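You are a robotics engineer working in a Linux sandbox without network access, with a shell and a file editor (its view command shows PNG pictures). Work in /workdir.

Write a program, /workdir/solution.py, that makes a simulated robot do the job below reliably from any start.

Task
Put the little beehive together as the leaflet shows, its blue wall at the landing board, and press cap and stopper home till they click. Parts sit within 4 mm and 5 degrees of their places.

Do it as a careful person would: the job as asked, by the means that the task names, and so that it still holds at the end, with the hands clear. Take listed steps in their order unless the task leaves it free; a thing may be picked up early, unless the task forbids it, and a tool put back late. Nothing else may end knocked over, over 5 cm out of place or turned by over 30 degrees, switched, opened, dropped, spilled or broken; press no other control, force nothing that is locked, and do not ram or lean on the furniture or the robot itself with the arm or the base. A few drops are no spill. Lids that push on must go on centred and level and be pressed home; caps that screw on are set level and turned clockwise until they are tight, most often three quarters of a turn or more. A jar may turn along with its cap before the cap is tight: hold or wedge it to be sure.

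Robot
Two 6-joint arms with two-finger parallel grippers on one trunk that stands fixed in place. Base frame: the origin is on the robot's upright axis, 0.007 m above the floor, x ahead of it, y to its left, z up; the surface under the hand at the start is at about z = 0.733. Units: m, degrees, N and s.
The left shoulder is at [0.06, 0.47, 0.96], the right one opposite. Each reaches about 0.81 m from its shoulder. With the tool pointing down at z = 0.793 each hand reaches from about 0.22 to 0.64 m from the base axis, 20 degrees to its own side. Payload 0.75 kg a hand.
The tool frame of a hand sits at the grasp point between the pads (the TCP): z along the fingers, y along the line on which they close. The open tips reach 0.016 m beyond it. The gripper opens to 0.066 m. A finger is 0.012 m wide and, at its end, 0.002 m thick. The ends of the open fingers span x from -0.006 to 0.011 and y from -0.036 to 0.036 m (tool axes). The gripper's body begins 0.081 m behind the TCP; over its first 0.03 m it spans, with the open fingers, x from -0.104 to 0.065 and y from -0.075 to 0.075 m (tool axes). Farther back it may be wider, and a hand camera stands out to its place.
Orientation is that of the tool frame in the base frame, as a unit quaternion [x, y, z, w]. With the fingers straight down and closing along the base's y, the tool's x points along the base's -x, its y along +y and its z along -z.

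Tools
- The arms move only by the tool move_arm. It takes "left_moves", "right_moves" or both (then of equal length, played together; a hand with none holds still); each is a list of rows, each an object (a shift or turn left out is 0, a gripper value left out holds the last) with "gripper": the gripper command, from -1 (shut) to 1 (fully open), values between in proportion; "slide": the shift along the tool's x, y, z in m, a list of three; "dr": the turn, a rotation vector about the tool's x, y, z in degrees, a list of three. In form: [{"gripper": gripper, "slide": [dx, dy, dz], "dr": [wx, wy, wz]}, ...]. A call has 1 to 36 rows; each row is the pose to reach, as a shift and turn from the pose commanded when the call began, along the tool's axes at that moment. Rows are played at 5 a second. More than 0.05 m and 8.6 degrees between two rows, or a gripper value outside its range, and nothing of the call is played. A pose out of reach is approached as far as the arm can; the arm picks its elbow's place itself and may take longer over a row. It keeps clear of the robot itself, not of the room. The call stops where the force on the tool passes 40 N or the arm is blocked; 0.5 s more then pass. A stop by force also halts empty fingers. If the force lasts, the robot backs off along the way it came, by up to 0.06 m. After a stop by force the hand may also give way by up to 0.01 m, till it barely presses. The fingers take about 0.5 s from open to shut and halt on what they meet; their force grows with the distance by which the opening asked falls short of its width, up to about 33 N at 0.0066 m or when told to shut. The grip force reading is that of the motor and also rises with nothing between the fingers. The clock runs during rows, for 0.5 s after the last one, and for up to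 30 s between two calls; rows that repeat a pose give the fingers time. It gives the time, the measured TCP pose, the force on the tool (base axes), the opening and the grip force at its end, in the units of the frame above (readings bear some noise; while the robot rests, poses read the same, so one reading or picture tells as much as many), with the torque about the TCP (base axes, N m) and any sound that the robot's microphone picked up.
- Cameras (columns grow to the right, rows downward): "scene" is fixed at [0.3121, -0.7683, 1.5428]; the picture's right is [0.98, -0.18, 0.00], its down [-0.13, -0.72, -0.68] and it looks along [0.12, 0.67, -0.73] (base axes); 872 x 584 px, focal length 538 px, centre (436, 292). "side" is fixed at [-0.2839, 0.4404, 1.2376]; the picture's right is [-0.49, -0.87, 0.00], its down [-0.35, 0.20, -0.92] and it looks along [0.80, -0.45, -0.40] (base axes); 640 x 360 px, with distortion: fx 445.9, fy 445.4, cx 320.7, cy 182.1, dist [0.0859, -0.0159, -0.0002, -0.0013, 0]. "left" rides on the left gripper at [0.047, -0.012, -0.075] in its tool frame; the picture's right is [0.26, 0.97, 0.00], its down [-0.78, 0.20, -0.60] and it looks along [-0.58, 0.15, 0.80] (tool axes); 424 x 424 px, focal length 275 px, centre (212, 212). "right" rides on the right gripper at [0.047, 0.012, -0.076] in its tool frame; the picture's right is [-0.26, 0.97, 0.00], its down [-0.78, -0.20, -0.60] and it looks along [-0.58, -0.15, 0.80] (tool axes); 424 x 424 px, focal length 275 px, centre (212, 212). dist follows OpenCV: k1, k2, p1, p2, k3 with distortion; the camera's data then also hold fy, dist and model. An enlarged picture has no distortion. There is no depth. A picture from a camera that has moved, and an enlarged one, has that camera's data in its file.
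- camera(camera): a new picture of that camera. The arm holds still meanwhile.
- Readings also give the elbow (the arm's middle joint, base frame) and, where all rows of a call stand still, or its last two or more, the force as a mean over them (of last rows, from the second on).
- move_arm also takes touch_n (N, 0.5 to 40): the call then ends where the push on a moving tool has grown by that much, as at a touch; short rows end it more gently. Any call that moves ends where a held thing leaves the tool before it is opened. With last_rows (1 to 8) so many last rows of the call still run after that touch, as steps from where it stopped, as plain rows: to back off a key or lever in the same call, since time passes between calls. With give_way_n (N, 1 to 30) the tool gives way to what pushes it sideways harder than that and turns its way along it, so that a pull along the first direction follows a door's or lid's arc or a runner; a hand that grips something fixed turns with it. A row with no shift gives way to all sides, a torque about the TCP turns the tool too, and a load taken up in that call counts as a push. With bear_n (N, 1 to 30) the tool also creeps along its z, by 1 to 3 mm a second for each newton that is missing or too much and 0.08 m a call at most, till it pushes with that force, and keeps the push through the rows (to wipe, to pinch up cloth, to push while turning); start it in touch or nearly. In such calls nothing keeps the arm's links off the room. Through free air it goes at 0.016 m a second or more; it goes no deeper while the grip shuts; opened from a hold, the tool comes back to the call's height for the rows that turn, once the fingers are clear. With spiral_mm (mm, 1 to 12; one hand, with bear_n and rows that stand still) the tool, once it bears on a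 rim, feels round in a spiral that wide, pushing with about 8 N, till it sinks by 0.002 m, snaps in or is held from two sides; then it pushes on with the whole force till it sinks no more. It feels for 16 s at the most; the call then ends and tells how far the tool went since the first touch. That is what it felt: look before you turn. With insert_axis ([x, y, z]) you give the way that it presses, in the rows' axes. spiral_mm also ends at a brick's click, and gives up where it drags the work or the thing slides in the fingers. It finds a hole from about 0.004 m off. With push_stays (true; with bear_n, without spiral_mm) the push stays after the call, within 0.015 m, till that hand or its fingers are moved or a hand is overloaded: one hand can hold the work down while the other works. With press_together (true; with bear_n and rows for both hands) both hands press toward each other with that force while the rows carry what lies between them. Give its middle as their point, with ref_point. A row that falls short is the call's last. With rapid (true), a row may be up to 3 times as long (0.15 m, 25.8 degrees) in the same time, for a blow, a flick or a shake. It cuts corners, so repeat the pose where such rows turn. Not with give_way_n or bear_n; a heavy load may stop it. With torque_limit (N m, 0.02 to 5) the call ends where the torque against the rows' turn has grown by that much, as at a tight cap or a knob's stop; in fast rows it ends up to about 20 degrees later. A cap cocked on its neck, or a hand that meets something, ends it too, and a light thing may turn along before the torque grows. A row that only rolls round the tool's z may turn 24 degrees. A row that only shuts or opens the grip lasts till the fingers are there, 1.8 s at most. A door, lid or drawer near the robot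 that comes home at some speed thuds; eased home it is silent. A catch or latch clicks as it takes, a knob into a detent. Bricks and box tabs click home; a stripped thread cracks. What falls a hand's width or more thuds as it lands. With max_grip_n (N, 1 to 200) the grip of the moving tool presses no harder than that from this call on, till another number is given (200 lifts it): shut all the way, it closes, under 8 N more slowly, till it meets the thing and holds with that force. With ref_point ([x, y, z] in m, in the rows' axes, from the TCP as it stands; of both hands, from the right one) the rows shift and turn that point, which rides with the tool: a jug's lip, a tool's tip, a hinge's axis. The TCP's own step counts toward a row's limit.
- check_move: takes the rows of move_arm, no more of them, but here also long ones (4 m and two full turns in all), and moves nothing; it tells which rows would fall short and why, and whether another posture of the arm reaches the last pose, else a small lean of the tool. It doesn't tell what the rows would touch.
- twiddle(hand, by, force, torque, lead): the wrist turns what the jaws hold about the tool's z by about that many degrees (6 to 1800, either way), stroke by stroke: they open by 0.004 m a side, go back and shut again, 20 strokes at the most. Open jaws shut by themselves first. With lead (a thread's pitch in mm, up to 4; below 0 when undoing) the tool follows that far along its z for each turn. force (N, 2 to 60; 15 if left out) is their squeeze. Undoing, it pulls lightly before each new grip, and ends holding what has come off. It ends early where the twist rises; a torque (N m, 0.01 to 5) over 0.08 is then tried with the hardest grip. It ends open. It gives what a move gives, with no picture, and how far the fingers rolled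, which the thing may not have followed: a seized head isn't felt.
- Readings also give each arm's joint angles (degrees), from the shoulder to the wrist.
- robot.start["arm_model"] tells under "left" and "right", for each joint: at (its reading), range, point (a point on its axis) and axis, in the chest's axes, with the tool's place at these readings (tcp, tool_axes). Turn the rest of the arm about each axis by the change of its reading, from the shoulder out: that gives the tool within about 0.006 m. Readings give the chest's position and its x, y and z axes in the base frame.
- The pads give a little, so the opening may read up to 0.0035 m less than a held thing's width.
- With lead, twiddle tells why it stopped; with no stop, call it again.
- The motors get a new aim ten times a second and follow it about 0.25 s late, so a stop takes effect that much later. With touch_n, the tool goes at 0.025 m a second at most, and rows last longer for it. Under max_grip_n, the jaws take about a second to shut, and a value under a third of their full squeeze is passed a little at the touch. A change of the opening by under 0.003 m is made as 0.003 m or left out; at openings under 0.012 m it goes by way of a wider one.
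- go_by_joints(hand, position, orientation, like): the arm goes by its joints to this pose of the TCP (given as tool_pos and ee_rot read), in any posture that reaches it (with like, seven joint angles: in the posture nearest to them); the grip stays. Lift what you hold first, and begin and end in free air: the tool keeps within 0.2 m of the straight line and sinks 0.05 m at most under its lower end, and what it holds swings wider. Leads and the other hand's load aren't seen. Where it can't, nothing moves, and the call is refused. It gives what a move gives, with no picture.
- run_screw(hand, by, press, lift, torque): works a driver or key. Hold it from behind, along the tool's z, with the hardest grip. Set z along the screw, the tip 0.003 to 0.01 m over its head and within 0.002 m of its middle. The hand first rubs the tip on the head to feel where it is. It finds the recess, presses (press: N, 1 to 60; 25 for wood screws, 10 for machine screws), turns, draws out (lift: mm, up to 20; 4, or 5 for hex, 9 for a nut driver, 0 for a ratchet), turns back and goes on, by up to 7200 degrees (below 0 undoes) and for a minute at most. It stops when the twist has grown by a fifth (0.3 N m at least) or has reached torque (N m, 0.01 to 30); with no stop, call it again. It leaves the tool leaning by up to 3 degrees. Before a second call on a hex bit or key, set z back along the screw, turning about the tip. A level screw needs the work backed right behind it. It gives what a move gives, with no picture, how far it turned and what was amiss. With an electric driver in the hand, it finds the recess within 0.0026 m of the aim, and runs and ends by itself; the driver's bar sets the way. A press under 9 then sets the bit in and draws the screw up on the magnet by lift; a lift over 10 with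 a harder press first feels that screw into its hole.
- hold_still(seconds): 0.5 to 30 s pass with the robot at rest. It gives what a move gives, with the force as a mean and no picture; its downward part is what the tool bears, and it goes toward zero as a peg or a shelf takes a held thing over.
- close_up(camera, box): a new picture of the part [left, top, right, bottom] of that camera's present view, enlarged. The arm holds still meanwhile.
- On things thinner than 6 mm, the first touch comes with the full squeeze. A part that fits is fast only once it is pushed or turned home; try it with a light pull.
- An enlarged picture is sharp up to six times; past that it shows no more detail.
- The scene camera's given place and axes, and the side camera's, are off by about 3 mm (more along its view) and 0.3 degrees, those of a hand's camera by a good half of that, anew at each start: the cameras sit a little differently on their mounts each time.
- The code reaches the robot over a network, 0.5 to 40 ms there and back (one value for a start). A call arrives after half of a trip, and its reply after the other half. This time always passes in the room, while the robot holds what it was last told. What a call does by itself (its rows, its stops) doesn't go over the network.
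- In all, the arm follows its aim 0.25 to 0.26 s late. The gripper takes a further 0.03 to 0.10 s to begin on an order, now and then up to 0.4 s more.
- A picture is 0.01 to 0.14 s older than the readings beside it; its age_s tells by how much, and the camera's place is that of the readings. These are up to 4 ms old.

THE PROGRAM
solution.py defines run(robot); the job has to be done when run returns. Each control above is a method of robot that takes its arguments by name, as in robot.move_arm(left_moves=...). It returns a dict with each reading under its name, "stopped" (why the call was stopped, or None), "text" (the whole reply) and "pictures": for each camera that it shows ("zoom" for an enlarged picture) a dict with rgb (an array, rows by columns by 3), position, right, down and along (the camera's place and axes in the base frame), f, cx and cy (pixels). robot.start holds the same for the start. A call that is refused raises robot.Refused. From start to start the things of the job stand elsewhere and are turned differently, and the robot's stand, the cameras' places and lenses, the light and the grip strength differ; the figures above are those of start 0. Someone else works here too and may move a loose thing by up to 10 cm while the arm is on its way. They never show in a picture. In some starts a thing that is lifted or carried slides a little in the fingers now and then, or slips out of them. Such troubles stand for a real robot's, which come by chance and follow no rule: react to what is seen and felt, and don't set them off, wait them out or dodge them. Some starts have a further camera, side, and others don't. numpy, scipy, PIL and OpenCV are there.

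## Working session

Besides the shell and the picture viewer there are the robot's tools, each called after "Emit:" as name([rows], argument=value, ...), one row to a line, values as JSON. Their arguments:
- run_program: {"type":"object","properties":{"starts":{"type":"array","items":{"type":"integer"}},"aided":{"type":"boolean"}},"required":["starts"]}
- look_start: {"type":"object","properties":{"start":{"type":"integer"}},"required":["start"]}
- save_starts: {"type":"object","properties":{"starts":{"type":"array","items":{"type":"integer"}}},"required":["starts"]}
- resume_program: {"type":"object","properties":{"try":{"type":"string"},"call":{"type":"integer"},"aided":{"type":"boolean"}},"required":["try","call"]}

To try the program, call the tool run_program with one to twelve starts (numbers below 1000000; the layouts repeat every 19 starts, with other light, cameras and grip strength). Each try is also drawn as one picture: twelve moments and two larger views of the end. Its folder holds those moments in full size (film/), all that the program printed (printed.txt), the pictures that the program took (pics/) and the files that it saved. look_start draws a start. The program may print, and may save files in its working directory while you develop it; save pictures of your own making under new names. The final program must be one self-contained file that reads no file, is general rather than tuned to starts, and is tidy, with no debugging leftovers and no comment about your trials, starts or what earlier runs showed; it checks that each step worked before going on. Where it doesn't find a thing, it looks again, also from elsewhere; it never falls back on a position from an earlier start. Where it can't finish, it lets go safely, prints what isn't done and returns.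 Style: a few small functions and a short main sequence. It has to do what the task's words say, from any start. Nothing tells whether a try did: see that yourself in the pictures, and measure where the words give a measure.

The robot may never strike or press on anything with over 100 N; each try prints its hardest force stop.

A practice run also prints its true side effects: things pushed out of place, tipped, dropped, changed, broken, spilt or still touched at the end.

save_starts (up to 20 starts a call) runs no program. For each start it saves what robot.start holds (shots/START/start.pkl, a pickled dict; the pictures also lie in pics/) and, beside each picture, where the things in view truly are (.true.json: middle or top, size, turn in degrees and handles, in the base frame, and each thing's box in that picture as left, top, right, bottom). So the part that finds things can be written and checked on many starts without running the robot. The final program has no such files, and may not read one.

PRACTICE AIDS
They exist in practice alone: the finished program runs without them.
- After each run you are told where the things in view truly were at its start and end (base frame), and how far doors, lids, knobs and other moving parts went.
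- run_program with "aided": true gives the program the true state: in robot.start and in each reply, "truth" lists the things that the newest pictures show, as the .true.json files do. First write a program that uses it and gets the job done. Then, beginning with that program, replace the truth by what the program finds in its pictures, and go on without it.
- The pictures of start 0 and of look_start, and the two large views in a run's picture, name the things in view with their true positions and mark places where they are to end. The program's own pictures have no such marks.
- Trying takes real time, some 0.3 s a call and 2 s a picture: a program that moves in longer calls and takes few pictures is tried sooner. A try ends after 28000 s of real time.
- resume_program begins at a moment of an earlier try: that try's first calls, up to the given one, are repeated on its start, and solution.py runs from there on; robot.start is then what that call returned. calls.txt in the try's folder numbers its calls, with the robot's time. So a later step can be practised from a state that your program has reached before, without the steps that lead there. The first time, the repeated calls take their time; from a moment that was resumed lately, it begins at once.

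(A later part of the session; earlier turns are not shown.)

```bash
cd /workdir && cat src/k_dragging.py
```

```text
# ---------------------------------------------------------------- drawing things within reach

FOOTING = {"floor": 115, "wall rack": 90, "roof": 120}  # how far the friction under a thing reaches from its middle (mm)
OUT_OF_REACH, PULL_COST, BARRED, STEPS = 25, 3, 500, 26
SLANTS = (10, 18, 25, 32, 38)  # how far the fingers may lean that drag the rack by a wall
COURSES = np.exp(1j * np.arange(0, 360, 5) * DEG)


def wrists(tools):
    return tools[..., :3, 3] - HAND_LENGTH * tools[..., :3, 2]


@functools.cache
def placing_needs(place):
    """Where over the floor a wrist may be to set a part in, and at what cost."""
    part, grasps = Body(place.name, SHAPES[place.name], np.eye(4)), grasps_of(place.name)
    hive = [Body("floor", SHAPES["floor"], np.eye(4))]
    hive += [Body(done.name, SHAPES[done.name], done.seats[0]) for done in LEAFLET[:LEAFLET.index(place)]]
    hands, options = hand_balls(grasps.width + 5), []
    for seat in place.seats[:2]:
        cost = grasps.price + slant_cost(part, grasps.T, seat) + nearness_cost(placed(shift(z=place.drop) @ seat @ grasps.T, hands), hive)
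        options.append(np.c_[wrists(shift(z=place.entry + HOVER) @ seat @ grasps.T), cost][cost < cost.min() + 5])
    return np.unique(np.vstack(options).round(3), axis=0)


def picking_needs(bench, part, ground, options=None, chosen=True):
    """Where over its ground a wrist may be to pinch a part, and at what cost."""
    grasps, needs = grasps_of(part.name), []
    for degrees, price in options or leans(part):
        k = np.isfinite(grasps.spans(degrees)) & chosen
        tools, hands = part.T @ grasps.askew(degrees)[k], hand_balls(grasps.spans(degrees)[k] + 8)
        cost = nearness_cost(placed(tools, hands), [bench.table, *(b for b in bench.group(ground) if b is not part)])
        cost += 2 * price + grasps.price[k] + twist_cost(part, grasps.T[k], tools) * (not options) + 4 * (1 + tools[:, 2, 2]) ** 2
        needs.append(np.c_[wrists(inv(ground.T) @ tools), cost][cost < 2 * OUT_OF_REACH])
    return np.unique(np.vstack(needs).round(3), axis=0)


def reach_cost(arms, needs, poses):
    """For each pose of a level ground, how hard it is for the arms to meet all these needs."""
    if len(poses) > 2000:
        return np.concatenate([reach_cost(arms, needs, half) for half in np.array_split(poses, 2)])
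    shoulders = np.array([arm.shoulder for arm in arms]) - poses[:, None, :3, 3]
    shoulders, total = np.float32(shoulders @ poses[:, :3, :3]), 0
    for options in map(np.float32, needs):
        at = options[:, :3]
        span = np.sqrt((shoulders ** 2).sum(2)[..., None] + (at ** 2).sum(1) - 2 * shoulders @ at.T)
        span += 2.3 * np.maximum(shoulders[:1, :, 2:] - at[:, 2] + 0.02, 0) ** 2  # the upper arm does not go below the level
        over = np.maximum(span - 0.545, 0)
        total += (options[:, 3] + np.where(span < 0.592, (over / 0.028) ** 2, OUT_OF_REACH + 300 * (over - 0.04))).min((1, 2), initial=1e4)
    return total


class Handle:
    """A place by which an arm can drag a thing, with all its grips and the cost of taking each of them now."""

    def __init__(self, bench, ground, arm, part, options, costs, here):
        grasps = grasps_of(part.name)
        self.arm, self.part, self.point = arm, part, (inv(ground.T) @ part.T @ grasps.at[here.argmax()])[:3, 3]
        fitting = np.isfinite([grasps.spans(lean) for lean, _ in options]) & here
        self.costs, self.grips = costs[fitting], [(k, options[j][0]) for j, k in zip(*np.nonzero(fitting))]
        self.holds = np.vstack([inv(ground.T) @ part.T @ grasps.askew(lean)[k] for (lean, _), k in zip(options, fitting)])
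        self.needs = picking_needs(bench, part, ground, options, here)
        self.ground, self.footing = ground, FOOTING[ground.name] * MM
        self.friction = 0.8 * sum(HEFT.get(body.name, 0) for body in bench.group(ground))
        self.toil = PULL_COST + (self.point - ground.shape.middle)[2] / (60 * MM)
        self.inward = (np.clip(self.point, ground.shape.low, ground.shape.high) - self.point) * [1, 1, 0]  # for a push

    def tipping(self, courses):
        """How hard a wall has to be held down, for the force with which it is drawn along its pocket."""
        x, _, z = self.point
        return racked(self.part) * np.abs(courses.real) * (z - 20 * MM) / (self.part.shape.high[0] - np.sign(courses.real) * x)

    @property
    def awkward(self):
        """What a step costs on each of the courses, as the thing itself has them."""
        angle = lambda way: np.abs(np.angle(COURSES * (way @ [1, -1j, 0]))) / DEG
        return (np.interp(angle(self.ground.shape.middle - self.point), (0, 90), (0.3, 0))
                + np.interp(angle(self.inward) * self.inward.any(), (15, 32, 33), (0, 0.6, BARRED))
                + np.interp(self.tipping(COURSES), (0.35, 1, 1.01), (0, 1.6, BARRED)))

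    def stiff(self):
        """The same handle, with the wrist keeping the thing from turning as it would."""
        handle = copy.copy(self)
        handle.footing, handle.toil = 2.5 * self.footing, self.toil + PULL_COST
        return handle

    def like(self, other):
        return self.footing == other.footing and np.allclose(self.point, other.point)

    def reaches(self, arm, poses, obstacles):
        """Which grips an arm can have at which poses of the thing."""
        postures = backward(arm.shoulder, poses @ self.holds[:, None])
        clear = np.isfinite(strain(postures))
        clear[clear] = room(arm.balls(postures[clear], 30), obstacles) > 8 * MM
        return clear

    def best_grip(self, bench, poses, obstacles):
        """How many of these poses the best grip reaches, how many all grips of both arms reach, and that grip."""
        own, others = [self.reaches(arm, poses, obstacles) for arm in (self.arm, bench.other(self.arm))]
        reached = np.cumprod(own, 1).sum(1)
        best = np.argmin(self.costs + (reached < len(poses)) * PULL_COST + 10 / (reached + 0.01))
        return reached[best], np.cumprod((own | others).sum(0) > 2).sum(), (self, *self.grips[best])


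def drag_handles(bench, ground):
    """The best places by which a thing can be dragged."""
    parts, found = [body for body in bench.group(ground) if body.name.endswith(("floor", "roof", "wall", "rack", "board"))], []
    for part, arm in itertools.product(parts, bench.arms):
        options, places = [(degrees, price / 3) for degrees, price in leans(part)], grasps_of(part.name).at[:, :3, 3]
        if racked(part):
            options = [(int(sign * slant - lean_of(part)), (slant - SLANTS[0]) / 4) for slant in SLANTS for sign in (-1, 1)]
        costs = np.array([pick_costs(bench, arm, part, 0, [option])[0] for option in options])
        for here in (places == np.unique(places, axis=0)[:, None]).all(2):
            found.append((costs[:, here].min(), arm, part, options, costs, here))
    handles = [Handle(bench, ground, *rest) for cost, *rest in sorted(found, key=first)[:14] if np.isfinite(cost)]
    return handles + [handle.stiff() for handle in handles if racked(handle.part) and handle.point[1] < -80 * MM]


def spots(poses, points):
    """Where over the table these points of a stack of frames are, as complex numbers."""
    return ((poses[..., :2, :3] @ points[..., None])[..., 0] + poses[..., :2, 3]) @ [1, 1j]


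def drawn(ground, footings, poses, points, steps):
    """The poses that a thing comes to when a point of it is drawn by a short step."""
    hand = spots(poses, points)
    lever = hand - spots(poses, ground.shape.centre)
    swing = (lever.conj() * steps).imag / (footings ** 2 + np.abs(lever) ** 2)
    origin, M = hand * (1 - np.exp(1j * swing)) + steps, np.zeros_like(poses) + np.eye(4)
    M[..., :3, :3], M[..., 0, 3], M[..., 1, 3] = about("z", swing), origin.real, origin.imag
    return M @ poses


def trail(handle, point, goal):
    """The poses that a thing goes through when a point of it is drawn straight to a spot."""
    poses = [handle.ground.T]
    for left in (3, 2, 1):
        poses.append(drawn(handle.ground, handle.footing, poses[-1], point, (goal - spots(poses[-1], point)) / left))
    return np.array(poses)


class Hindrances:
    """The things on the table and the mat's edge (None), as a dragged thing meets them, with the price of each."""

    def __init__(self, bench, ground, movable):
        self.rim = outline(ground.shape, ground.T)
        self.bodies = [None, *(body for body in bench.resting(*bench.group(ground)) if not body.base)]
        maps = [distances(footprint(body.shape, [body.T])) if body else bench.mat_room() for body in self.bodies]
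        self.maps = np.int8(np.clip(np.stack(maps, -1), -99, 99))
        self.prices = np.array([3 + min(least_pick_cost(bench, body), BARRED) + (body.shape.radius / (38 * MM)) ** 2
                                if body in movable else BARRED for body in self.bodies])
        self.elbow_room = [40 if body in movable and body.shape.radius < 0.1 else 0 for body in self.bodies]
        self.at_first = np.maximum(self.gaps(ground.T), np.where(self.prices < 8, 14, -99))

    def gaps(self, poses):
        return self.maps[cells(placed(np.float32(poses), self.rim))].min(-2)

    def met(self, poses, step):
        """Which of them are in the way to these poses, and which would be too near if the thing stayed there."""
        gaps = self.gaps(poses)
        return gaps < np.minimum(self.at_first - 4 + step / 2, 12), gaps < np.minimum(self.at_first - 4, self.elbow_room)


def spread_drags(bench, ground, handles, hindrances):
    """Grows the ways to drag a thing step by step. Gives for each pose its handle, its way, its cost and what has to go."""
    choice = np.repeat(np.arange(len(handles)), 12)
    poses, course = np.tile(ground.T, (len(choice), 1, 1)), np.arange(len(choice)) * 30 * DEG
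    struck, ways = np.zeros((len(choice), 1), bool), np.zeros((len(choice), STEPS), int)
    points, footings, awkward, toil = map(np.array, zip(*((h.point, h.footing, h.awkward, h.toil) for h in handles)))
    toil, effort, seen = toil[choice], np.zeros(len(choice)), np.zeros(0)
    for step in range(STEPS):
        k = np.repeat(np.arange(len(choice)), 12000 // max(len(choice), 1))
        choice, course, effort, ways = choice[k], course[k] + bench.random.normal(0, 0.35, len(k)), effort[k], ways[k]
        poses = drawn(ground, footings[choice], poses[k], points[choice], 15 * MM * np.exp(1j * course))
        middles, (passing, staying) = spots(poses, ground.shape.middle), hindrances.met(poses, step)
        yaws, struck = np.arctan2(poses[:, 1, 0], poses[:, 0, 0]), struck[k] | passing
        toil = toil[k] + 0.1 + 0.04 * step + awkward[choice, np.int32(np.rint((course - yaws) / (5 * DEG))) % len(COURSES)]
        prices = struck @ hindrances.prices
        marks = np.c_[middles.real, middles.imag, yaws, course, choice, prices] / [0.01, 0.01, 0.08, 1.5, 1, 5]
        marks = np.rint(marks) @ 200.0 ** np.arange(6)
        k = np.argsort(toil + 0.3 * effort)
        k = k[np.unique(marks[k], return_index=True)[1]]
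        k = bench.random.permutation(k[(prices[k] + toil[k] < BARRED) & ~np.isin(marks[k], seen)])[:4000]
        for j, handle in enumerate(handles):
            mine = k[choice[k] == j]
            effort[mine] = np.maximum(effort[mine], reach_cost(bench.arms, [handle.needs], poses[mine]))
        k = k[effort[k] < OUT_OF_REACH]
        choice, course, effort, ways, poses, struck, toil = (values[k] for values in (choice, course, effort, ways, poses, struck, toil))
        ways[:, step:], seen = len(seen) + np.arange(len(k))[:, None], np.r_[seen, marks[k]]
        yield poses, choice, ways, toil + 0.3 * effort + (struck | staying[k]) @ hindrances.prices, struck | staying[k]


def later_pick_cost(bench, part, site):
    """How hard a part will be to pick up once the hive stands at this site."""
    later = copy.copy(bench)
    later.bodies = [Body("hive", HIVE, site), *(body for body in bench.bodies if body.name not in ("floor", part.name))]
    return least_pick_cost(later, part)


class Goal:
    """What a thing is dragged for: a quick estimate of what its poses cost, and a check of the pose that it has."""

    def __init__(self, ground, estimate, enough, check=lambda: 0):
        self.ground, self.estimate, self.enough, self.check = ground, estimate, enough, check

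    def cost(self, bench, T):
        group, now = bench.group(self.ground), self.ground.T
        move(group, T)
        checked = self.check()
        move(group, now)
        return max(checked, self.estimate(T[None])[0])


def plan_drag(bench, goal, movable):
    """The best way to drag a thing; None if there is no need or no gain.

    Gives the first grip, the poses of the whole way, how many of them that grip reaches, and the loose things in the way.
    """
    ground, now = goal.ground, goal.cost(bench, goal.ground.T)
    if now * bench.urgency < goal.enough or not (handles := drag_handles(bench, ground)):
        return None
    hindrances = Hindrances(bench, ground, movable)
    poses, choice, ways, cost, struck = map(np.concatenate, zip(*spread_drags(bench, ground, handles, hindrances)))
    cost, after = cost / bench.urgency, goal.estimate(poses)
    near = lambda k: np.linalg.norm((poses - poses[k])[:, :2, ::3] * [0.15, 1], axis=(1, 2)) < 22 * MM
    for _ in range(120):
        if (cost + after).min(initial=now) >= 0.9 * now:
            break
        end = np.argmin(cost + after)
        way, loose = np.unique(ways[end]), list(itertools.compress(hindrances.bodies, struck[end]))
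        obstacles, alike = [TRUNK, *bench.resting(*bench.group(ground), *loose)], filter(handles[choice[end]].like, handles)
        reached, covered, grip = max((handle.best_grip(bench, poses[way], obstacles) for handle in alike), key=first)
        if (stuck := max(covered, reached) if reached > 1 else reached) < len(way):
            cost[(near(way[stuck])[ways] if stuck > 2 else ways == way[stuck]).any(1) & (choice == choice[end])] = np.inf
        elif (truly := goal.cost(bench, poses[end])) > after[end] + 2:
            after = np.maximum(after, truly * near(end))
        else:
            log('   drag plan', ground.name, 'merit %.1f from %.1f' % (truly, now), offset(ground.T, poses[end])[[0, 1, 5]] * SC[[0, 1, 5]], reached, 'of', len(way), 'try', _, len(poses), [b.name for b in loose])
            return grip, poses[way], reached, loose
    return None


def pull(handle, way, holds, lead):
    """Takes a thing through some poses by the first of the holds that reaches; gives its likely pose and the joints' next lead."""
    arm, point = handle.arm, apply(holds[0], PINCH * MM)
    start, (begin, end) = spots(arm.T, PINCH * MM), spots(way[[0, -1]], point)
    tools = pose(np.array([(start - begin).real, (start - begin).imag, 0])) @ way[1:] @ holds[:, None]
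    tools = tools[np.argmin(np.maximum(np.linalg.norm(wrists(tools) - arm.shoulder, axis=2).max(1), 0.59))]
    slid = np.diff(spots(way[[0, -1]], handle.ground.shape.centre))[0]
    push = handle.friction * slid / np.sqrt(abs(slid * (end - begin)))
    press = 0.5 * handle.tipping(push / (way[0, :2, 0] @ [1, 1j]))
    short = arm.haul(tools, np.array([push.real, push.imag, -press]), lead)
    return trail(handle, point, begin + spots(arm.T, PINCH * MM) - start)[-1], np.clip(0.8 * lead + 0.7 * short, -2 * DEG, 2 * DEG)


def ease_back(bench, arm, wall, k, tool):
    """Takes the hand back with a wall that may have tipped up in its pocket; if the wall has come out, the hand keeps it."""
    arm.glide(tool, 4, free=False)
    seats = [leaning(wall, degrees) for degrees in (-8, 0, 8)]
    look_among(bench, wall, swings(arm, grasps_of(wall.name).T[k]), seats)
    if np.greater(apart(wall.T, seats[1]), (10, 24)).any():
        seize(arm, wall, k)
        raise Trouble(f"the {wall.name} has come out of the rack")


def drag(bench, grip, poses):
    """Pinches a thing and draws it over the mat by stages, looking after each; the wrist turns along with it."""
    (handle, k, lean), lead = grip, 0
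    arm, part, ground = handle.arm, handle.part, handle.ground
    park(bench, bench.other(arm))
    slant = lean_of(part) + lean if racked(part) else lean
    pinch(bench, arm, part, k, lean)
    slants = np.linspace(np.copysign(SLANTS[0], slant), slant, 6) - lean_of(part) if racked(part) else np.linspace(0, slant, 6)
    holds = inv(ground.T) @ part.T @ np.array([grasps_of(part.name).askew(degrees)[k] for degrees in slants])
    holds = pose(0.7 * handle.inward) @ holds
    point = apply(holds[0], PINCH * MM)
    slips = [pose(point) @ turn("z", yaw) @ pose(-point) for yaw in (0, -5, 5)] + [shift(y=y) for y in (-15, 15, 30) if racked(part)]
    for done, goal in enumerate(poses[:0:-3][::-1] if len(poses) > 1 else poses):
        way = trail(handle, point, spots(goal, point))
        spare = room(placed(way, ground.shape.balls), bench.resting(*bench.group(ground)), 7 * MM)
        if done and (spare.min() < spare[0] - 3 * MM or apart(way[-1], goal)[1] > 15):
            break
        T, lead = pull(handle, way, holds, lead)
        locate(bench, ground, [*(T @ slip for slip in slips), *way[:2]])
        log('   stage', offset(way[0], way[-1])[[0, 1, 5]] * SC[[0, 1, 5]], 'went', offset(way[0], ground.T)[[0, 1, 5]] * SC[[0, 1, 5]], 'footing', handle.footing, 'crept', (apply(inv(ground.T) @ arm.T, PINCH * MM) - point) * 1e3)
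        crept = (apply(inv(ground.T) @ arm.T, PINCH * MM) - point) * [1, not racked(part), 1]
        if np.linalg.norm(crept) > 9 * MM + np.linalg.norm(handle.inward):
            if racked(part):
                ease_back(bench, arm, part, k, pose(-ground.T[:3, :3] @ crept) @ arm.T)
            break
    let_go(bench, arm, part)
    locate(bench, ground, [ground.T @ slip for slip in slips])
    log('   DRAGGED', offset(poses[-1], ground.T) * SC)


# ---------------------------------------------------------------- making room

def free_seats(bench, arm, part, attitude, swept):
    """Poses on the bare mat, clear of the swept area and apart from each other, that suit a part, with their costs."""
    taken = np.any([footprint(body.shape, [body.T]) for body in bench.resting(part)], 0)
    spare = np.minimum(np.minimum(distances(swept) - 10, distances(taken)), bench.mat_room() - 15 + part.shape.radius / (6 * MM))
    turned = [bench.table.T @ turn("z", heading(part.T @ inv(attitude)) + yaw) @ attitude for yaw in range(-90, 91, 15)]
    seats = (np.array([pose(spot) for spot in GROUND[::4, ::4][spare[::4, ::4] > 20]])[:, None] @ turned).reshape(-1, 4, 4)
    gap = spare[cells(placed(np.float32(seats), outline(part.shape, attitude)))].min(1)
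    few = bench.random.permutation(np.nonzero(gap > 12)[0])[:3000]
    seats, gap, model = seats[few], gap[few], Body(part.name, part.shape, turned[0])
    cost = reach_cost([arm], [picking_needs(bench, model, bench.table)], seats @ inv(model.T) @ bench.table.T)
    cost += (np.maximum(50 - gap, 0) / 25) ** 2 + np.linalg.norm((seats - part.T) * [0.3, 0.3, 0.3, 4], axis=(1, 2))
    for _ in range(30):
        if cost.min(initial=np.inf) < 15:
            k = cost.argmin()
            yield cost[k], seats[k]
            cost[np.linalg.norm((seats - seats[k]) * ([part.shape.radius / 2] * 3 + [1]), axis=(1, 2)) < 40 * MM] = np.inf


def waiting_place(bench, part, swept, site):
    """The spot on the table from which a part can best be fetched later, with the cost of putting it there."""
    grasps, best = grasps_of(part.name), (np.inf, None)
    attitudes = [max(lying(part.shape), key=lambda T: T[2, :3] @ part.T[2, :3]), attitudes_of(part.name, fallen=False)[0]]
    builder = min(bench.arms, key=lambda arm: np.linalg.norm(arm.shoulder - site[:3, 3]))
    for arm in [part.base] if part.base in bench.arms else [builder, bench.other(builder)]:
        holds, widths, picks = ((arm.hold[None], np.array([arm.gap]), np.zeros(1)) if arm.held is part
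                                else (grasps.T, grasps.width, pick_costs(bench, arm, part)[0]))
        picks += HAND_OVER_COST * (arm is not builder)
        few = picks < picks.min() + 6
        for cost, seat in itertools.chain(*(free_seats(bench, arm, part, attitude, swept) for attitude in attitudes)):
            if cost + picks.min() < best[0]:
                place = Place(part.name, [seat], entry=10)
                cost += (picks[few] + place_costs(bench, arm, part, place, holds[few], widths[few])[0]).min()
                if cost < best[0]:
                    best = min(best, (cost + later_pick_cost(bench, Body(part.name, part.shape, seat), site), place), key=first)
    return best


def set_aside(bench, part, swept, site):
    """Gets a loose thing out of the swept area and out of the hive's shadow; tells whether it was moved."""
    cost, place = waiting_place(bench, part, swept, site)
    if part.name == "roof" and not part.base and cost > 8:
        goal, away = picking_goal(bench, part, site), distances(swept)
        overlap = lambda poses: np.maximum(20 - away[cells(placed(np.float32(poses), outline(part.shape, part.T)))].min(1), 0)
        if bring(bench, Goal(part, lambda poses: goal.estimate(poses) + 2 * overlap(poses), 10, goal.check), swept):
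            return True
    if place:
        put_down(bench, fetch(bench, part, place), place)
    return place is not None


def fetch_hemmed_in(bench, swept, site):
    """Moves the loose parts that would be much harder to get at once the hive stands at this site."""
    for part in bench.loose():
        if later_pick_cost(bench, part, site) > least_pick_cost(bench, part) + 5:
            set_aside(bench, part, swept, site)


def bring(bench, goal, reserved=False):
    """Drags a thing, in as many pulls as are of use, to where its pose has the least cost; tells whether it was moved."""
    ground, movable, moved = goal.ground, bench.loose(), False
    for _ in range(8):
        if not (plan := plan_drag(bench, goal, movable)):
            break
        grip, poses, reached, loose = plan
        swept, site = footprint(ground.shape, poses) | reserved, poses[-1] if ground is bench.floor else bench.floor.T
        for part in sorted(loose, key=lambda body: (body.shape.radius < 0.1, body.name == "roof", least_pick_cost(bench, body))):
            if not set_aside(bench, part, swept, site):
                movable.remove(part)
                break
        else:
            if ground is bench.floor:
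                fetch_hemmed_in(bench, swept, site)
            drag(bench, grip, poses[:reached])
            moved = True
    return moved


def picking_goal(bench, ground, site):
    """To get at the roof, or at all the walls in their rack, with the hive at this site."""
    parts = bench.group(ground)[1:] or [ground]
    needs = [picking_needs(bench, part, ground) for part in parts]
    ground.home = ground.T if ground.home is None else ground.home
    bother = lambda poses: racked(parts[0]) * np.interp(straying(ground, poses), (0, 0.3, 20), (0, 4, 10))
    return Goal(ground, lambda poses: reach_cost(bench.arms, needs, poses) + bother(poses), 10,
                lambda: sum(min(later_pick_cost(bench, part, site), OUT_OF_REACH) for part in parts))


def rack_way(bench):
    """A map of where the wall rack would be drawn if the hive were out of the way."""
    without = copy.copy(bench)
    without.bodies = bench.resting(bench.floor)
    plans = [plan_drag(without, picking_goal(without, rack, np.eye(4)), without.loose()) for rack in bench.named("wall rack")]
    return footprint(SHAPES["wall rack"], [T for plan in plans if plan for T in plan[1]])


def shadow_cost(bench, part):
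    """Gives a quick estimate, for poses of the hive, of how much they add to the cost of picking up a part."""
    without, grasps, options = copy.copy(bench), grasps_of(part.name), [(2 * OUT_OF_REACH, distances(bench.mat & False))]
    without.bodies = bench.resting(*bench.group(bench.floor))
    for arm in bench.arms:
        costs, leans = pick_costs(without, arm, part)
        for k in np.argsort(costs)[:min(np.isfinite(costs).sum(), 30):2]:
            tools = part.T @ grasps.askew(leans[k])[k] @ [np.eye(4), shift(z=-50)]
            balls = arm.balls(backward(arm.shoulder, tools), grasps.width[k] + 8).reshape(-1, 4)
            balls, covered = balls[balls[:, 2] - balls[:, 3] < bench.table.T[2, 3] + HIVE.high[2]], np.zeros_like(bench.mat, np.uint8)
            for row, column, radius in zip(*cells(balls), balls[:, 3]):
                cv2.circle(covered, (int(column), int(row)), int(radius / CELL), 1, -1)
            options.append((costs[k], distances(covered > 0)))
    ends = lambda poses: cells(placed(poses, np.array([(-40, 0, 0, 0), (40, 0, 0, 0)]) * MM))
    least = min(map(first, options))
    return lambda poses: np.min([cost + np.maximum(122 - away[ends(poses)].min(1), 0) for cost, away in options], 0) - least


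def bring_hive(bench, part, place):
    """Sees to it that the arms get to the hive's empty places, this one above all, and to the parts round it."""
    floor, needs = bench.floor, [placing_needs(empty) for empty in LEAFLET if not empty.part]
    begun = len(bench.group(floor)) > 1
    shadows = [shadow_cost(bench, body) for body in bench.loose() if (body is part or not begun) and least_pick_cost(bench, body) > 10]
    reach = lambda poses: 1.5 * reach_cost(bench.arms, needs, poses) + sum(shadow(poses) for shadow in shadows)
    check = lambda: 2 * min(OUT_OF_REACH, *map(np.min, onward_costs(bench, part, place, 0).values()))
    if begun:
        bring(bench, Goal(floor, reach, 1.8 * OUT_OF_REACH, check))
    else:
        away = distances(rack_way(bench))
        bring(bench, Goal(floor, lambda poses: reach(poses) + np.maximum(160 - away[cells(poses[:, :3, 3])], 0) / 2, 26, check))
        fetch_hemmed_in(bench, footprint(floor.shape, [floor.T]), floor.T)


def draw_clear(bench, part):
    """Presses on a flat part that the fingers cannot get round, and draws it toward where they can; tells whether it did."""
    others, mat, ends = bench.resting(part), bench.mat_room(), []
    for length, angle in itertools.product((25, 45, 70, 110), range(0, 360, 30)):
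        way = np.array(line(part.T, shift(*turn("z", angle)[:3, 0] * length) @ part.T, 5, 5))
        spare = room(placed(np.array([part.T, *way]), part.shape.balls), others, 5 * MM)
        if spare.min() > spare[0] - MM and mat[cells(apply(way[-1], part.shape.middle))] > 15:
            moved = Body(part.name, part.shape, way[-1])
            ends.append((later_pick_cost(bench, moved, bench.floor.T) + length / 100, way[-1] @ inv(part.T)))
    cost, step = min(ends, key=first, default=(np.inf, None))
    if cost + PULL_COST / bench.urgency < least_pick_cost(bench, part):
        course, weight = unit(step[:3, 3]), HEFT.get(part.name, 0)
        aside = course * max(part.shape.radius - 0.1, 0)
        tools = np.array([pose(top_of(part, aside), T[:3, :3]) @ shift(*-PINCH) for T in meeting_poses()[:300]])
        costs = np.array([tightness(bench, arm, part, np.array([tools, step @ tools, shift(z=30) @ tools]), np.zeros(len(tools)))
                          for arm in bench.arms]) + 5 * (1 + tools[:, 2, 2])
        if np.isfinite(costs.min()):
            arm = bench.arms[costs.min(1).argmin()]
            park(bench, bench.other(arm))
            touch_top(bench, arm, part, tools[costs.min(0).argmin(), :3, :3], aside)
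            arm.haul([step @ arm.T], (7 + 3.5 * weight) * (0.3 * course - [0, 0, 1]))
            arm.glide(shift(z=30) @ arm.T)
            locate(bench, part, [*line(part.T, step @ part.T, 12, 5)[::-1], part.T])
            return True
    return False


def bring_part(bench, part):
    """Gets a part to where it can be picked up."""
    ground = part.base or part
    for _ in range(5):
        if ground not in bench.arms and ground.name in ("wall rack", "roof"):
            bring(bench, picking_goal(bench, ground, bench.floor.T))
        if part.base or least_pick_cost(bench, part) * bench.urgency < 8 or not draw_clear(bench, part):
            break


def straying(body, poses):
    """By how much these poses of a thing that is no part of the hive lie too far from where it stood."""
    away = np.linalg.norm((poses - body.home) @ np.r_[body.shape.middle, 1], axis=1) / (30 * MM)
    turned = np.linalg.norm((poses - body.home)[:, :2, 0], axis=1) / (18 * DEG)
    return np.linalg.norm(np.maximum([away, turned], 1) - 1, axis=0)


def put_rack_back(bench):
    """Slides the emptied wall rack back to where it stood."""
    for rack in bench.named("wall rack"):
        if rack.home is not None:
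            bring(bench, Goal(rack, lambda poses: np.interp(straying(rack, poses), (0, 0.3, 20), (0, 25, 300)), 24))
```

```bash
cd /workdir && cat src/f_bench.py src/g_ways.py
```

```text
# ---------------------------------------------------------------- what stands where

TRUNK = Body("trunk", Shape([box((-220, 185), 625, (700, 835), "robot")]), np.eye(4))
TABLE = Shape([box((0, 1200), 1200, (-150, 0), "mat")])

CELL = 4 * MM
GROUND = np.moveaxis(np.mgrid[0:300, -250:250, 0:1][..., 0], 0, -1) * CELL


def cells(points):
    """The rows and columns of points on the map of the table."""
    index = np.rint((points[..., :2] - GROUND[0, 0, :2]) / CELL).astype(np.int32)
    return tuple(np.moveaxis(np.clip(index, 0, np.array(GROUND.shape[:2], np.int32) - 1), -1, 0))


def footprint(shape, poses):
    """A map of what the shape covers at any of these poses."""
    covered = np.zeros(GROUND.shape[:2], np.uint8)
    for T in poses:
        cv2.fillConvexPoly(covered, cv2.convexHull(np.column_stack(cells(apply(T, shape.corners))[::-1])), 1)
    return covered > 0


def distances(covered):
    """A map of the distance to the covered cells in millimetres, negative within them."""
    away = lambda area: cv2.distanceTransform(np.uint8(~area), cv2.DIST_L2, 5).clip(0, 999) * CELL / MM
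    return away(covered) - away(~covered)


def outline(shape, T):
    """Points of a shape's frame, as balls of no size, round what it covers of the table in this attitude."""
    points = apply(T, shape.corners)
    corners = points[cv2.convexHull(np.float32(points[:, :2]), returnPoints=False)[:, 0]]
    sides = [np.linspace(a, b, int(np.linalg.norm(b - a) / (15 * MM)) + 2)[1:] for a, b in zip(corners, np.roll(corners, 1, 0))]
    return np.float32(np.pad(apply(inv(T), np.vstack(sides)), ((0, 0), (0, 1))))


def pooled(supports):
    shares, counts = np.transpose(list(supports))
    return shares @ counts / max(counts.sum(), 1), counts.sum()


def astray(support):
    """Whether pictures that should show a body fail to."""
    share, count = support
    return count > 30 and share < np.interp(count, (30, 200), (0.09, 0.19))


def racked(body):
    """Whether this is a wall in its rack, where it may lean either way."""
    return isinstance(body.base, Body) and body.base.name == "wall rack"


def leaning(wall, degrees):
    """The pose of a wall that leans so far in its pocket of the rack."""
    seat = min((wall.base.T @ T for _, T in STOCK["wall rack"]), key=lambda T: apart(T, wall.T)[0])
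    return seat @ shift(z=7) @ turn("x", degrees) @ shift(z=-7)


def lean_of(wall):
    return rotvec((inv(leaning(wall, 0)) @ wall.T)[:3, :3])[0] / DEG


class Bench:
    """The robot, its cameras and all that is known of the things on the table."""

    def __init__(self, robot):
        self.robot, self.side = robot, "scene"
        self.arms = [Arm(robot, "left"), Arm(robot, "right")]
        self.lens = View(robot.start["pictures"]["scene"])
        self.table, self.level_doubt = Body("table", TABLE, shift(z=740)), 7
        self.bodies, self.lost, self.random = [], [], np.random.default_rng(0)
        self.urgency = 1  # how much it is worth to draw things nearer
        self.mat, self.rim = np.zeros(GROUND.shape[:2], bool), np.zeros((1, 2), np.int32)
        self.beyond = distances(~self.mat)

    def named(self, name):
        return [body for body in self.bodies if body.name == name]

    @property
    def floor(self):
        if not self.named("floor"):
            raise Trouble("the hive's floor is not to be seen")
        return self.named("floor")[0]

    def other(self, arm):
        return self.arms[arm is self.arms[0]]

    def resting(self, *left_out):
        return [body for body in self.bodies if body.base not in self.arms and body not in left_out]

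    def loose(self):
        """The parts that lie by themselves on the table."""
        return [body for body in self.bodies if not body.base and body.name not in STANDS]

    def obstacles(self, *left_out):
        return [TRUNK, self.table, *self.resting(*left_out)]

    def group(self, base):
        return [base, *(body for body in self.bodies if body.base is base)]

    def lose(self, body):
        """Forgets where a body is, with all that it bears."""
        body.base = None
        self.lost.append(self.group(body))
        self.bodies = [other for other in self.bodies if other not in self.lost[-1]]

    def shoot(self, owner, points=None):
        """A new picture by an arm's camera or by the fixed one, enlarged to the points if any are given."""
        lens = owner.lens
        if points is None:
            return View(self.robot.camera(camera=owner.side)["pictures"][owner.side], lens.T, self.limbs())
        pixels = np.clip(lens.project(points)[0], 0, lens.size)
        half = lens.size / 2 * np.clip(((np.ptp(pixels, axis=0) + 30) / lens.size).max(), 0.17, 0.95)
        middle = np.clip((pixels.min(0) + pixels.max(0)) / 2, half, lens.size - half)
        frame = [int(round(v)) for v in (*(middle - half), *(middle + half))]
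        return View(self.robot.close_up(camera=owner.side, box=frame)["pictures"]["zoom"], lens.T, self.limbs())

    def leeway(self, body, scale=1.0):
        """The play of a body on what bears it."""
        if body.base in self.arms:
            hand = body.base.T
            return Play([body], spread((2, 0.7, 2), (3, 3, 1), hand) * scale, apply(hand, PINCH * MM))
        if body.base:
            lean = 0.7 if body.base.name == "floor" else 2
            return Play([body], spread(0.7, (lean, lean, 0.7)) * scale, body.T[:3, 3])
        if body.T[2, 2] < 0.99:
            return Play([body], spread((2, 2, 1), 2) * scale, body.middle)
        return Play(self.group(body), spread((1.2, 1.2, 0.4 / np.sqrt(scale)), (0, 0, 0.06 / body.shape.radius)) * scale)

    def limbs(self):
        return [limb for arm in self.arms for limb in arm.bodies()]

    def glance(self, owner):
        """A wide view, its camera set right by the known things in it."""
        view = self.shoot(owner)
        if owner is not self:
            play = owner.play([view, *self.group(owner)[1:]])
            fit([view], self.resting(), [play], self.group(owner)[1:], (70, 36, 14, 6))
            owner.learn(play)
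        return view

    def chart(self, view):
        """Notes where a view shows the bare mat."""
        pixels, depth = view.project(GROUND + self.table.T[:3, 3])
        bare = (view.paints(pixels)[..., 0] > 0.3) & view.shows(pixels) & (depth > 0.1)
        self.mat |= cv2.medianBlur(np.uint8(bare), 7) > 0
        patches = cv2.findContours(np.uint8(self.mat), cv2.RETR_EXTERNAL, cv2.CHAIN_APPROX_SIMPLE)[0]
        self.rim = cv2.convexHull(max(patches, key=cv2.contourArea, default=self.rim))
        corners = np.vstack([self.rim[:, 0], np.column_stack(cells(TRUNK.corners)[::-1])])
        self.beyond = distances(cv2.fillConvexPoly(np.zeros_like(self.mat, np.uint8), cv2.convexHull(corners), 1) > 0)

    def overhang(self, balls):
        """How far each set of balls sticks out beyond the table and the trunk, where the room's walls may be."""
        return (self.beyond[cells(balls)] * MM + balls[..., 3]).max(-1, initial=0)

    def mat_room(self):
        """A map of the distance to where the table ends, or to where something stands that is no part of the job."""
        reach = cv2.getStructuringElement(cv2.MORPH_ELLIPSE, (35, 35))
        return distances(cv2.morphologyEx(np.uint8(self.mat), cv2.MORPH_CLOSE, reach) == 0)

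    def on_table(self, point):
        return cv2.pointPolygonTest(self.rim, np.float32(cells(point)[::-1]), True) * CELL > -35 * MM

    def cameras_on(self, points):
        """The cameras that have a free sight of some of these points."""
        points = np.vstack([points, (points + points.mean(0)) / 2, points.mean(0)])
        for owner in (*self.arms, self):
            pixels, depth = owner.lens.project(points)
            if (owner.lens.shows(pixels) & (depth < trace(owner.lens, pixels, self.limbs())[0])).mean() > 0.15:
                yield owner

    def refit(self, views, shown, guesses, scale, seats=()):
        """Fits some bodies as one, from each guessed pose of the first and snugly in each seat; gives the best fit's merit and play."""
        part, hidden, found = shown[0], [body for body in self.bodies if body not in shown], []
        for T, leeway, favour in [*((T, scale, 1) for T in guesses), *((T, 0.7, 1.08) for T in seats)]:
            move(self.group(part), T)
            play = self.leeway(part, leeway)
            share, count = pooled(fit(views, shown, [play], hidden, (int(40 * leeway), int(min(20 * leeway + 10, 30)), 12)).values())
            found.append((favour * share * count / (count + 20), part.T, play))
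        merit, T, play = max(found, key=first)
        move(self.group(part), T)
        return merit, play

    def refit_lean(self, views, wall, *guesses):
        self.refit(views, [wall], [*guesses, *(leaning(wall, degrees) for degrees in (-8, 0, 8))], 1)

    def refit_rack(self, views, group, guesses, scale, _):
        """Fits the wall rack by its base first, and again as a whole; in between, each wall finds its own lean."""
        before, found = [body.T for body in group], []
        for shown in (group[:1], group):
            self.refit(views, shown, guesses, 2.3 * scale)
            for wall in group[1:]:
                self.refit_lean(views, wall)
                wall.T = leaning(wall, lean_of(wall))
            found.append((*self.refit(views, group, [group[0].T], 2.3 * scale), [body.T for body in group]))
            arrange(group, before)
        merit, play, poses = max(found, key=first)
        arrange(group, poses)
        return merit, play

    def look(self, part, points=None, scale=1.0, guesses=(), seats=()):
        """Sets hands and bodies right by new pictures, enlarged on the part or the points; gives their support."""
        points = part.corners if points is None else points
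        hidden = lambda shown: [body for body in self.bodies if body not in shown]
        views, plays, still = [], {}, self.resting()
        for owner in self.cameras_on(points):
            new = [self.shoot(owner, points)]
            if owner is self:
                plays[owner] = Play(new, spread(2, 0.15), points.mean(0))
            else:
                new = [self.shoot(owner)] + new if owner.moved else new
                plays[owner] = owner.play(new + self.group(owner)[1:])
            fit(new[:1], still, [plays[owner]], hidden(still), (16, 6))
            views += new
        if not views:
            return {body: (0.0, 0) for body in self.bodies}
        grounds = [self.leeway(body) for body in still if not body.base and body is not part]
        firm = [body for body in still if not racked(body)]
        fit(views, firm, grounds, hidden(firm), (8,), 9)
        refit = self.refit_rack if part.name == "wall rack" and scale > 2 else self.refit
        own = refit(views, self.group(part), guesses or [part.T], scale, seats)[1]
        support = fit(views, self.bodies, [own, *plays.values(), *grounds], limits=(8,))
        for wall in filter(racked, still):
            if support[wall][0] < 0.28 and support[wall][1] > 60:
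                self.refit_lean(views, wall, *[wall.T] * (wall is part))
        support = fit(views, self.bodies, [own, *plays.values(), *grounds], limits=(5,))
        for arm in self.arms:
            if arm in plays:
                arm.learn(plays[arm])
            if arm.held:
                arm.hold = inv(arm.held.T) @ arm.T
        return {body: pooled(map(support.get, self.group(body))) for body in support}
# ---------------------------------------------------------------- ways through free air

def joint_way(arm, start, end):
    """Postures from one to another, a row apart, easing in and out."""
    T = forward(arm.shoulder, np.linspace(start, end, 7))[0]
    rows = int(6 * max(max(mm / 28, degrees / 5.5) for mm, degrees in map(apart, T, T[1:]))) + 2
    share = np.cumsum(np.minimum(np.minimum(np.arange(rows), np.arange(rows)[::-1]) + 1, 3))
    return start + np.outer(share / share[-1], end - start)


def clearance(bench, arm, postures, gap=None, left_out=()):
    """The room that an arm and its load have at each posture."""
    balls = arm.balls(postures, gap)
    return np.minimum(room(balls, bench.obstacles(*left_out)), room_between(balls, bench.other(arm).balls()))


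def detours(random):
    """Ways to leave a tool pose: up or back at first, then at random."""
    for up, back in ((0, 0), (50, 0), (0, 60), (120, 0), (80, 80), (-60, 0)):
        yield 0, lambda T: shift(z=up) @ T @ shift(z=-back)
    for _ in range(250):
        twist = spread(45, 14) @ random.normal(size=6) * random.uniform(0.2, 1.5)
        yield random.random(), lambda T: shift(z=25) @ nudged(T, twist) @ shift(z=-15)


def free_way(arm, start, end, clear, random):
    """Postures that link two others by clear stretches, grown from both ends."""
    outs, ins = [[start]], [[end]]
    for share, leave in detours(random):
        for ways, opposite in ((outs, ins), (ins, outs)):
            way = ways[int(share * len(ways))]
            q = backward(arm.shoulder, leave(forward(arm.shoulder, way[-1])[0]))
            if not np.allclose(q, way[-1]):
                if not (np.isfinite(strain(q)) and clear(way[-1], q)):
                    continue
                ways.append(way := [*way, q])
            for rest in sorted(opposite, key=lambda other: np.abs(other[-1] - q).sum())[:4]:
                if clear(q, rest[-1]):
                    whole = way + rest[::-1] if ways is outs else rest + way[::-1]
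                    for k in range(len(whole) - 2, 0, -1):
                        if clear(whole[k - 1], whole[k + 1]):
                            del whole[k]
                    return whole[1:]
    raise Trouble(f"the {arm.side} arm has no free way")


def travel(bench, arm, T, gap=None):
    """Takes a hand to a pose by a way that keeps clear of everything."""
    start, end = backward(arm.shoulder, np.array([arm.T, T]))
    at_ends = np.r_[clearance(bench, arm, start[None]), clearance(bench, arm, end[None])]
    overhang = bench.overhang(arm.balls(np.array([start, end]))).max() + 25 * MM
    load = lambda *postures: burden(arm.shoulder, postures, HEFT.get(arm.held.name, 0) if arm.held else 0).max()

    def clear(a, b):
        postures = np.linspace(a, b, 2 * len(joint_way(arm, a, b)))
        if bench.overhang(arm.balls(postures)).max() > overhang or load(*postures) > load(start, end) + 1:
            return False
        gone = np.linalg.norm(forward(arm.shoulder, postures)[0][:, None, :3, 3] - [arm.T[:3, 3], T[:3, 3]], axis=2)
        return (clearance(bench, arm, postures) > np.minimum((at_ends - 3 * MM + 0.06 * gone).min(1), 22 * MM)).all()

    stations = [arm.q, *(arm.joints_for(forward(arm.shoulder, q)[0]) for q in free_way(arm, start, end, clear, bench.random))]
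    arm.follow(np.vstack([joint_way(arm, a, b) for a, b in zip(stations, stations[1:])]), gap)


def park(bench, arm):
    """Folds an arm out of the way, its camera facing the middle of the table; a load stays over the table."""
    posture = np.array([-22, 12, 72, 0, 85, 0] if arm.held else [-66 * np.sign(arm.shoulder[1]), -13, 103, 0, 72, 0]) * DEG
    if np.abs(arm.q - posture).max() > 10 * DEG:
        travel(bench, arm, forward(arm.shoulder, posture)[0])
```

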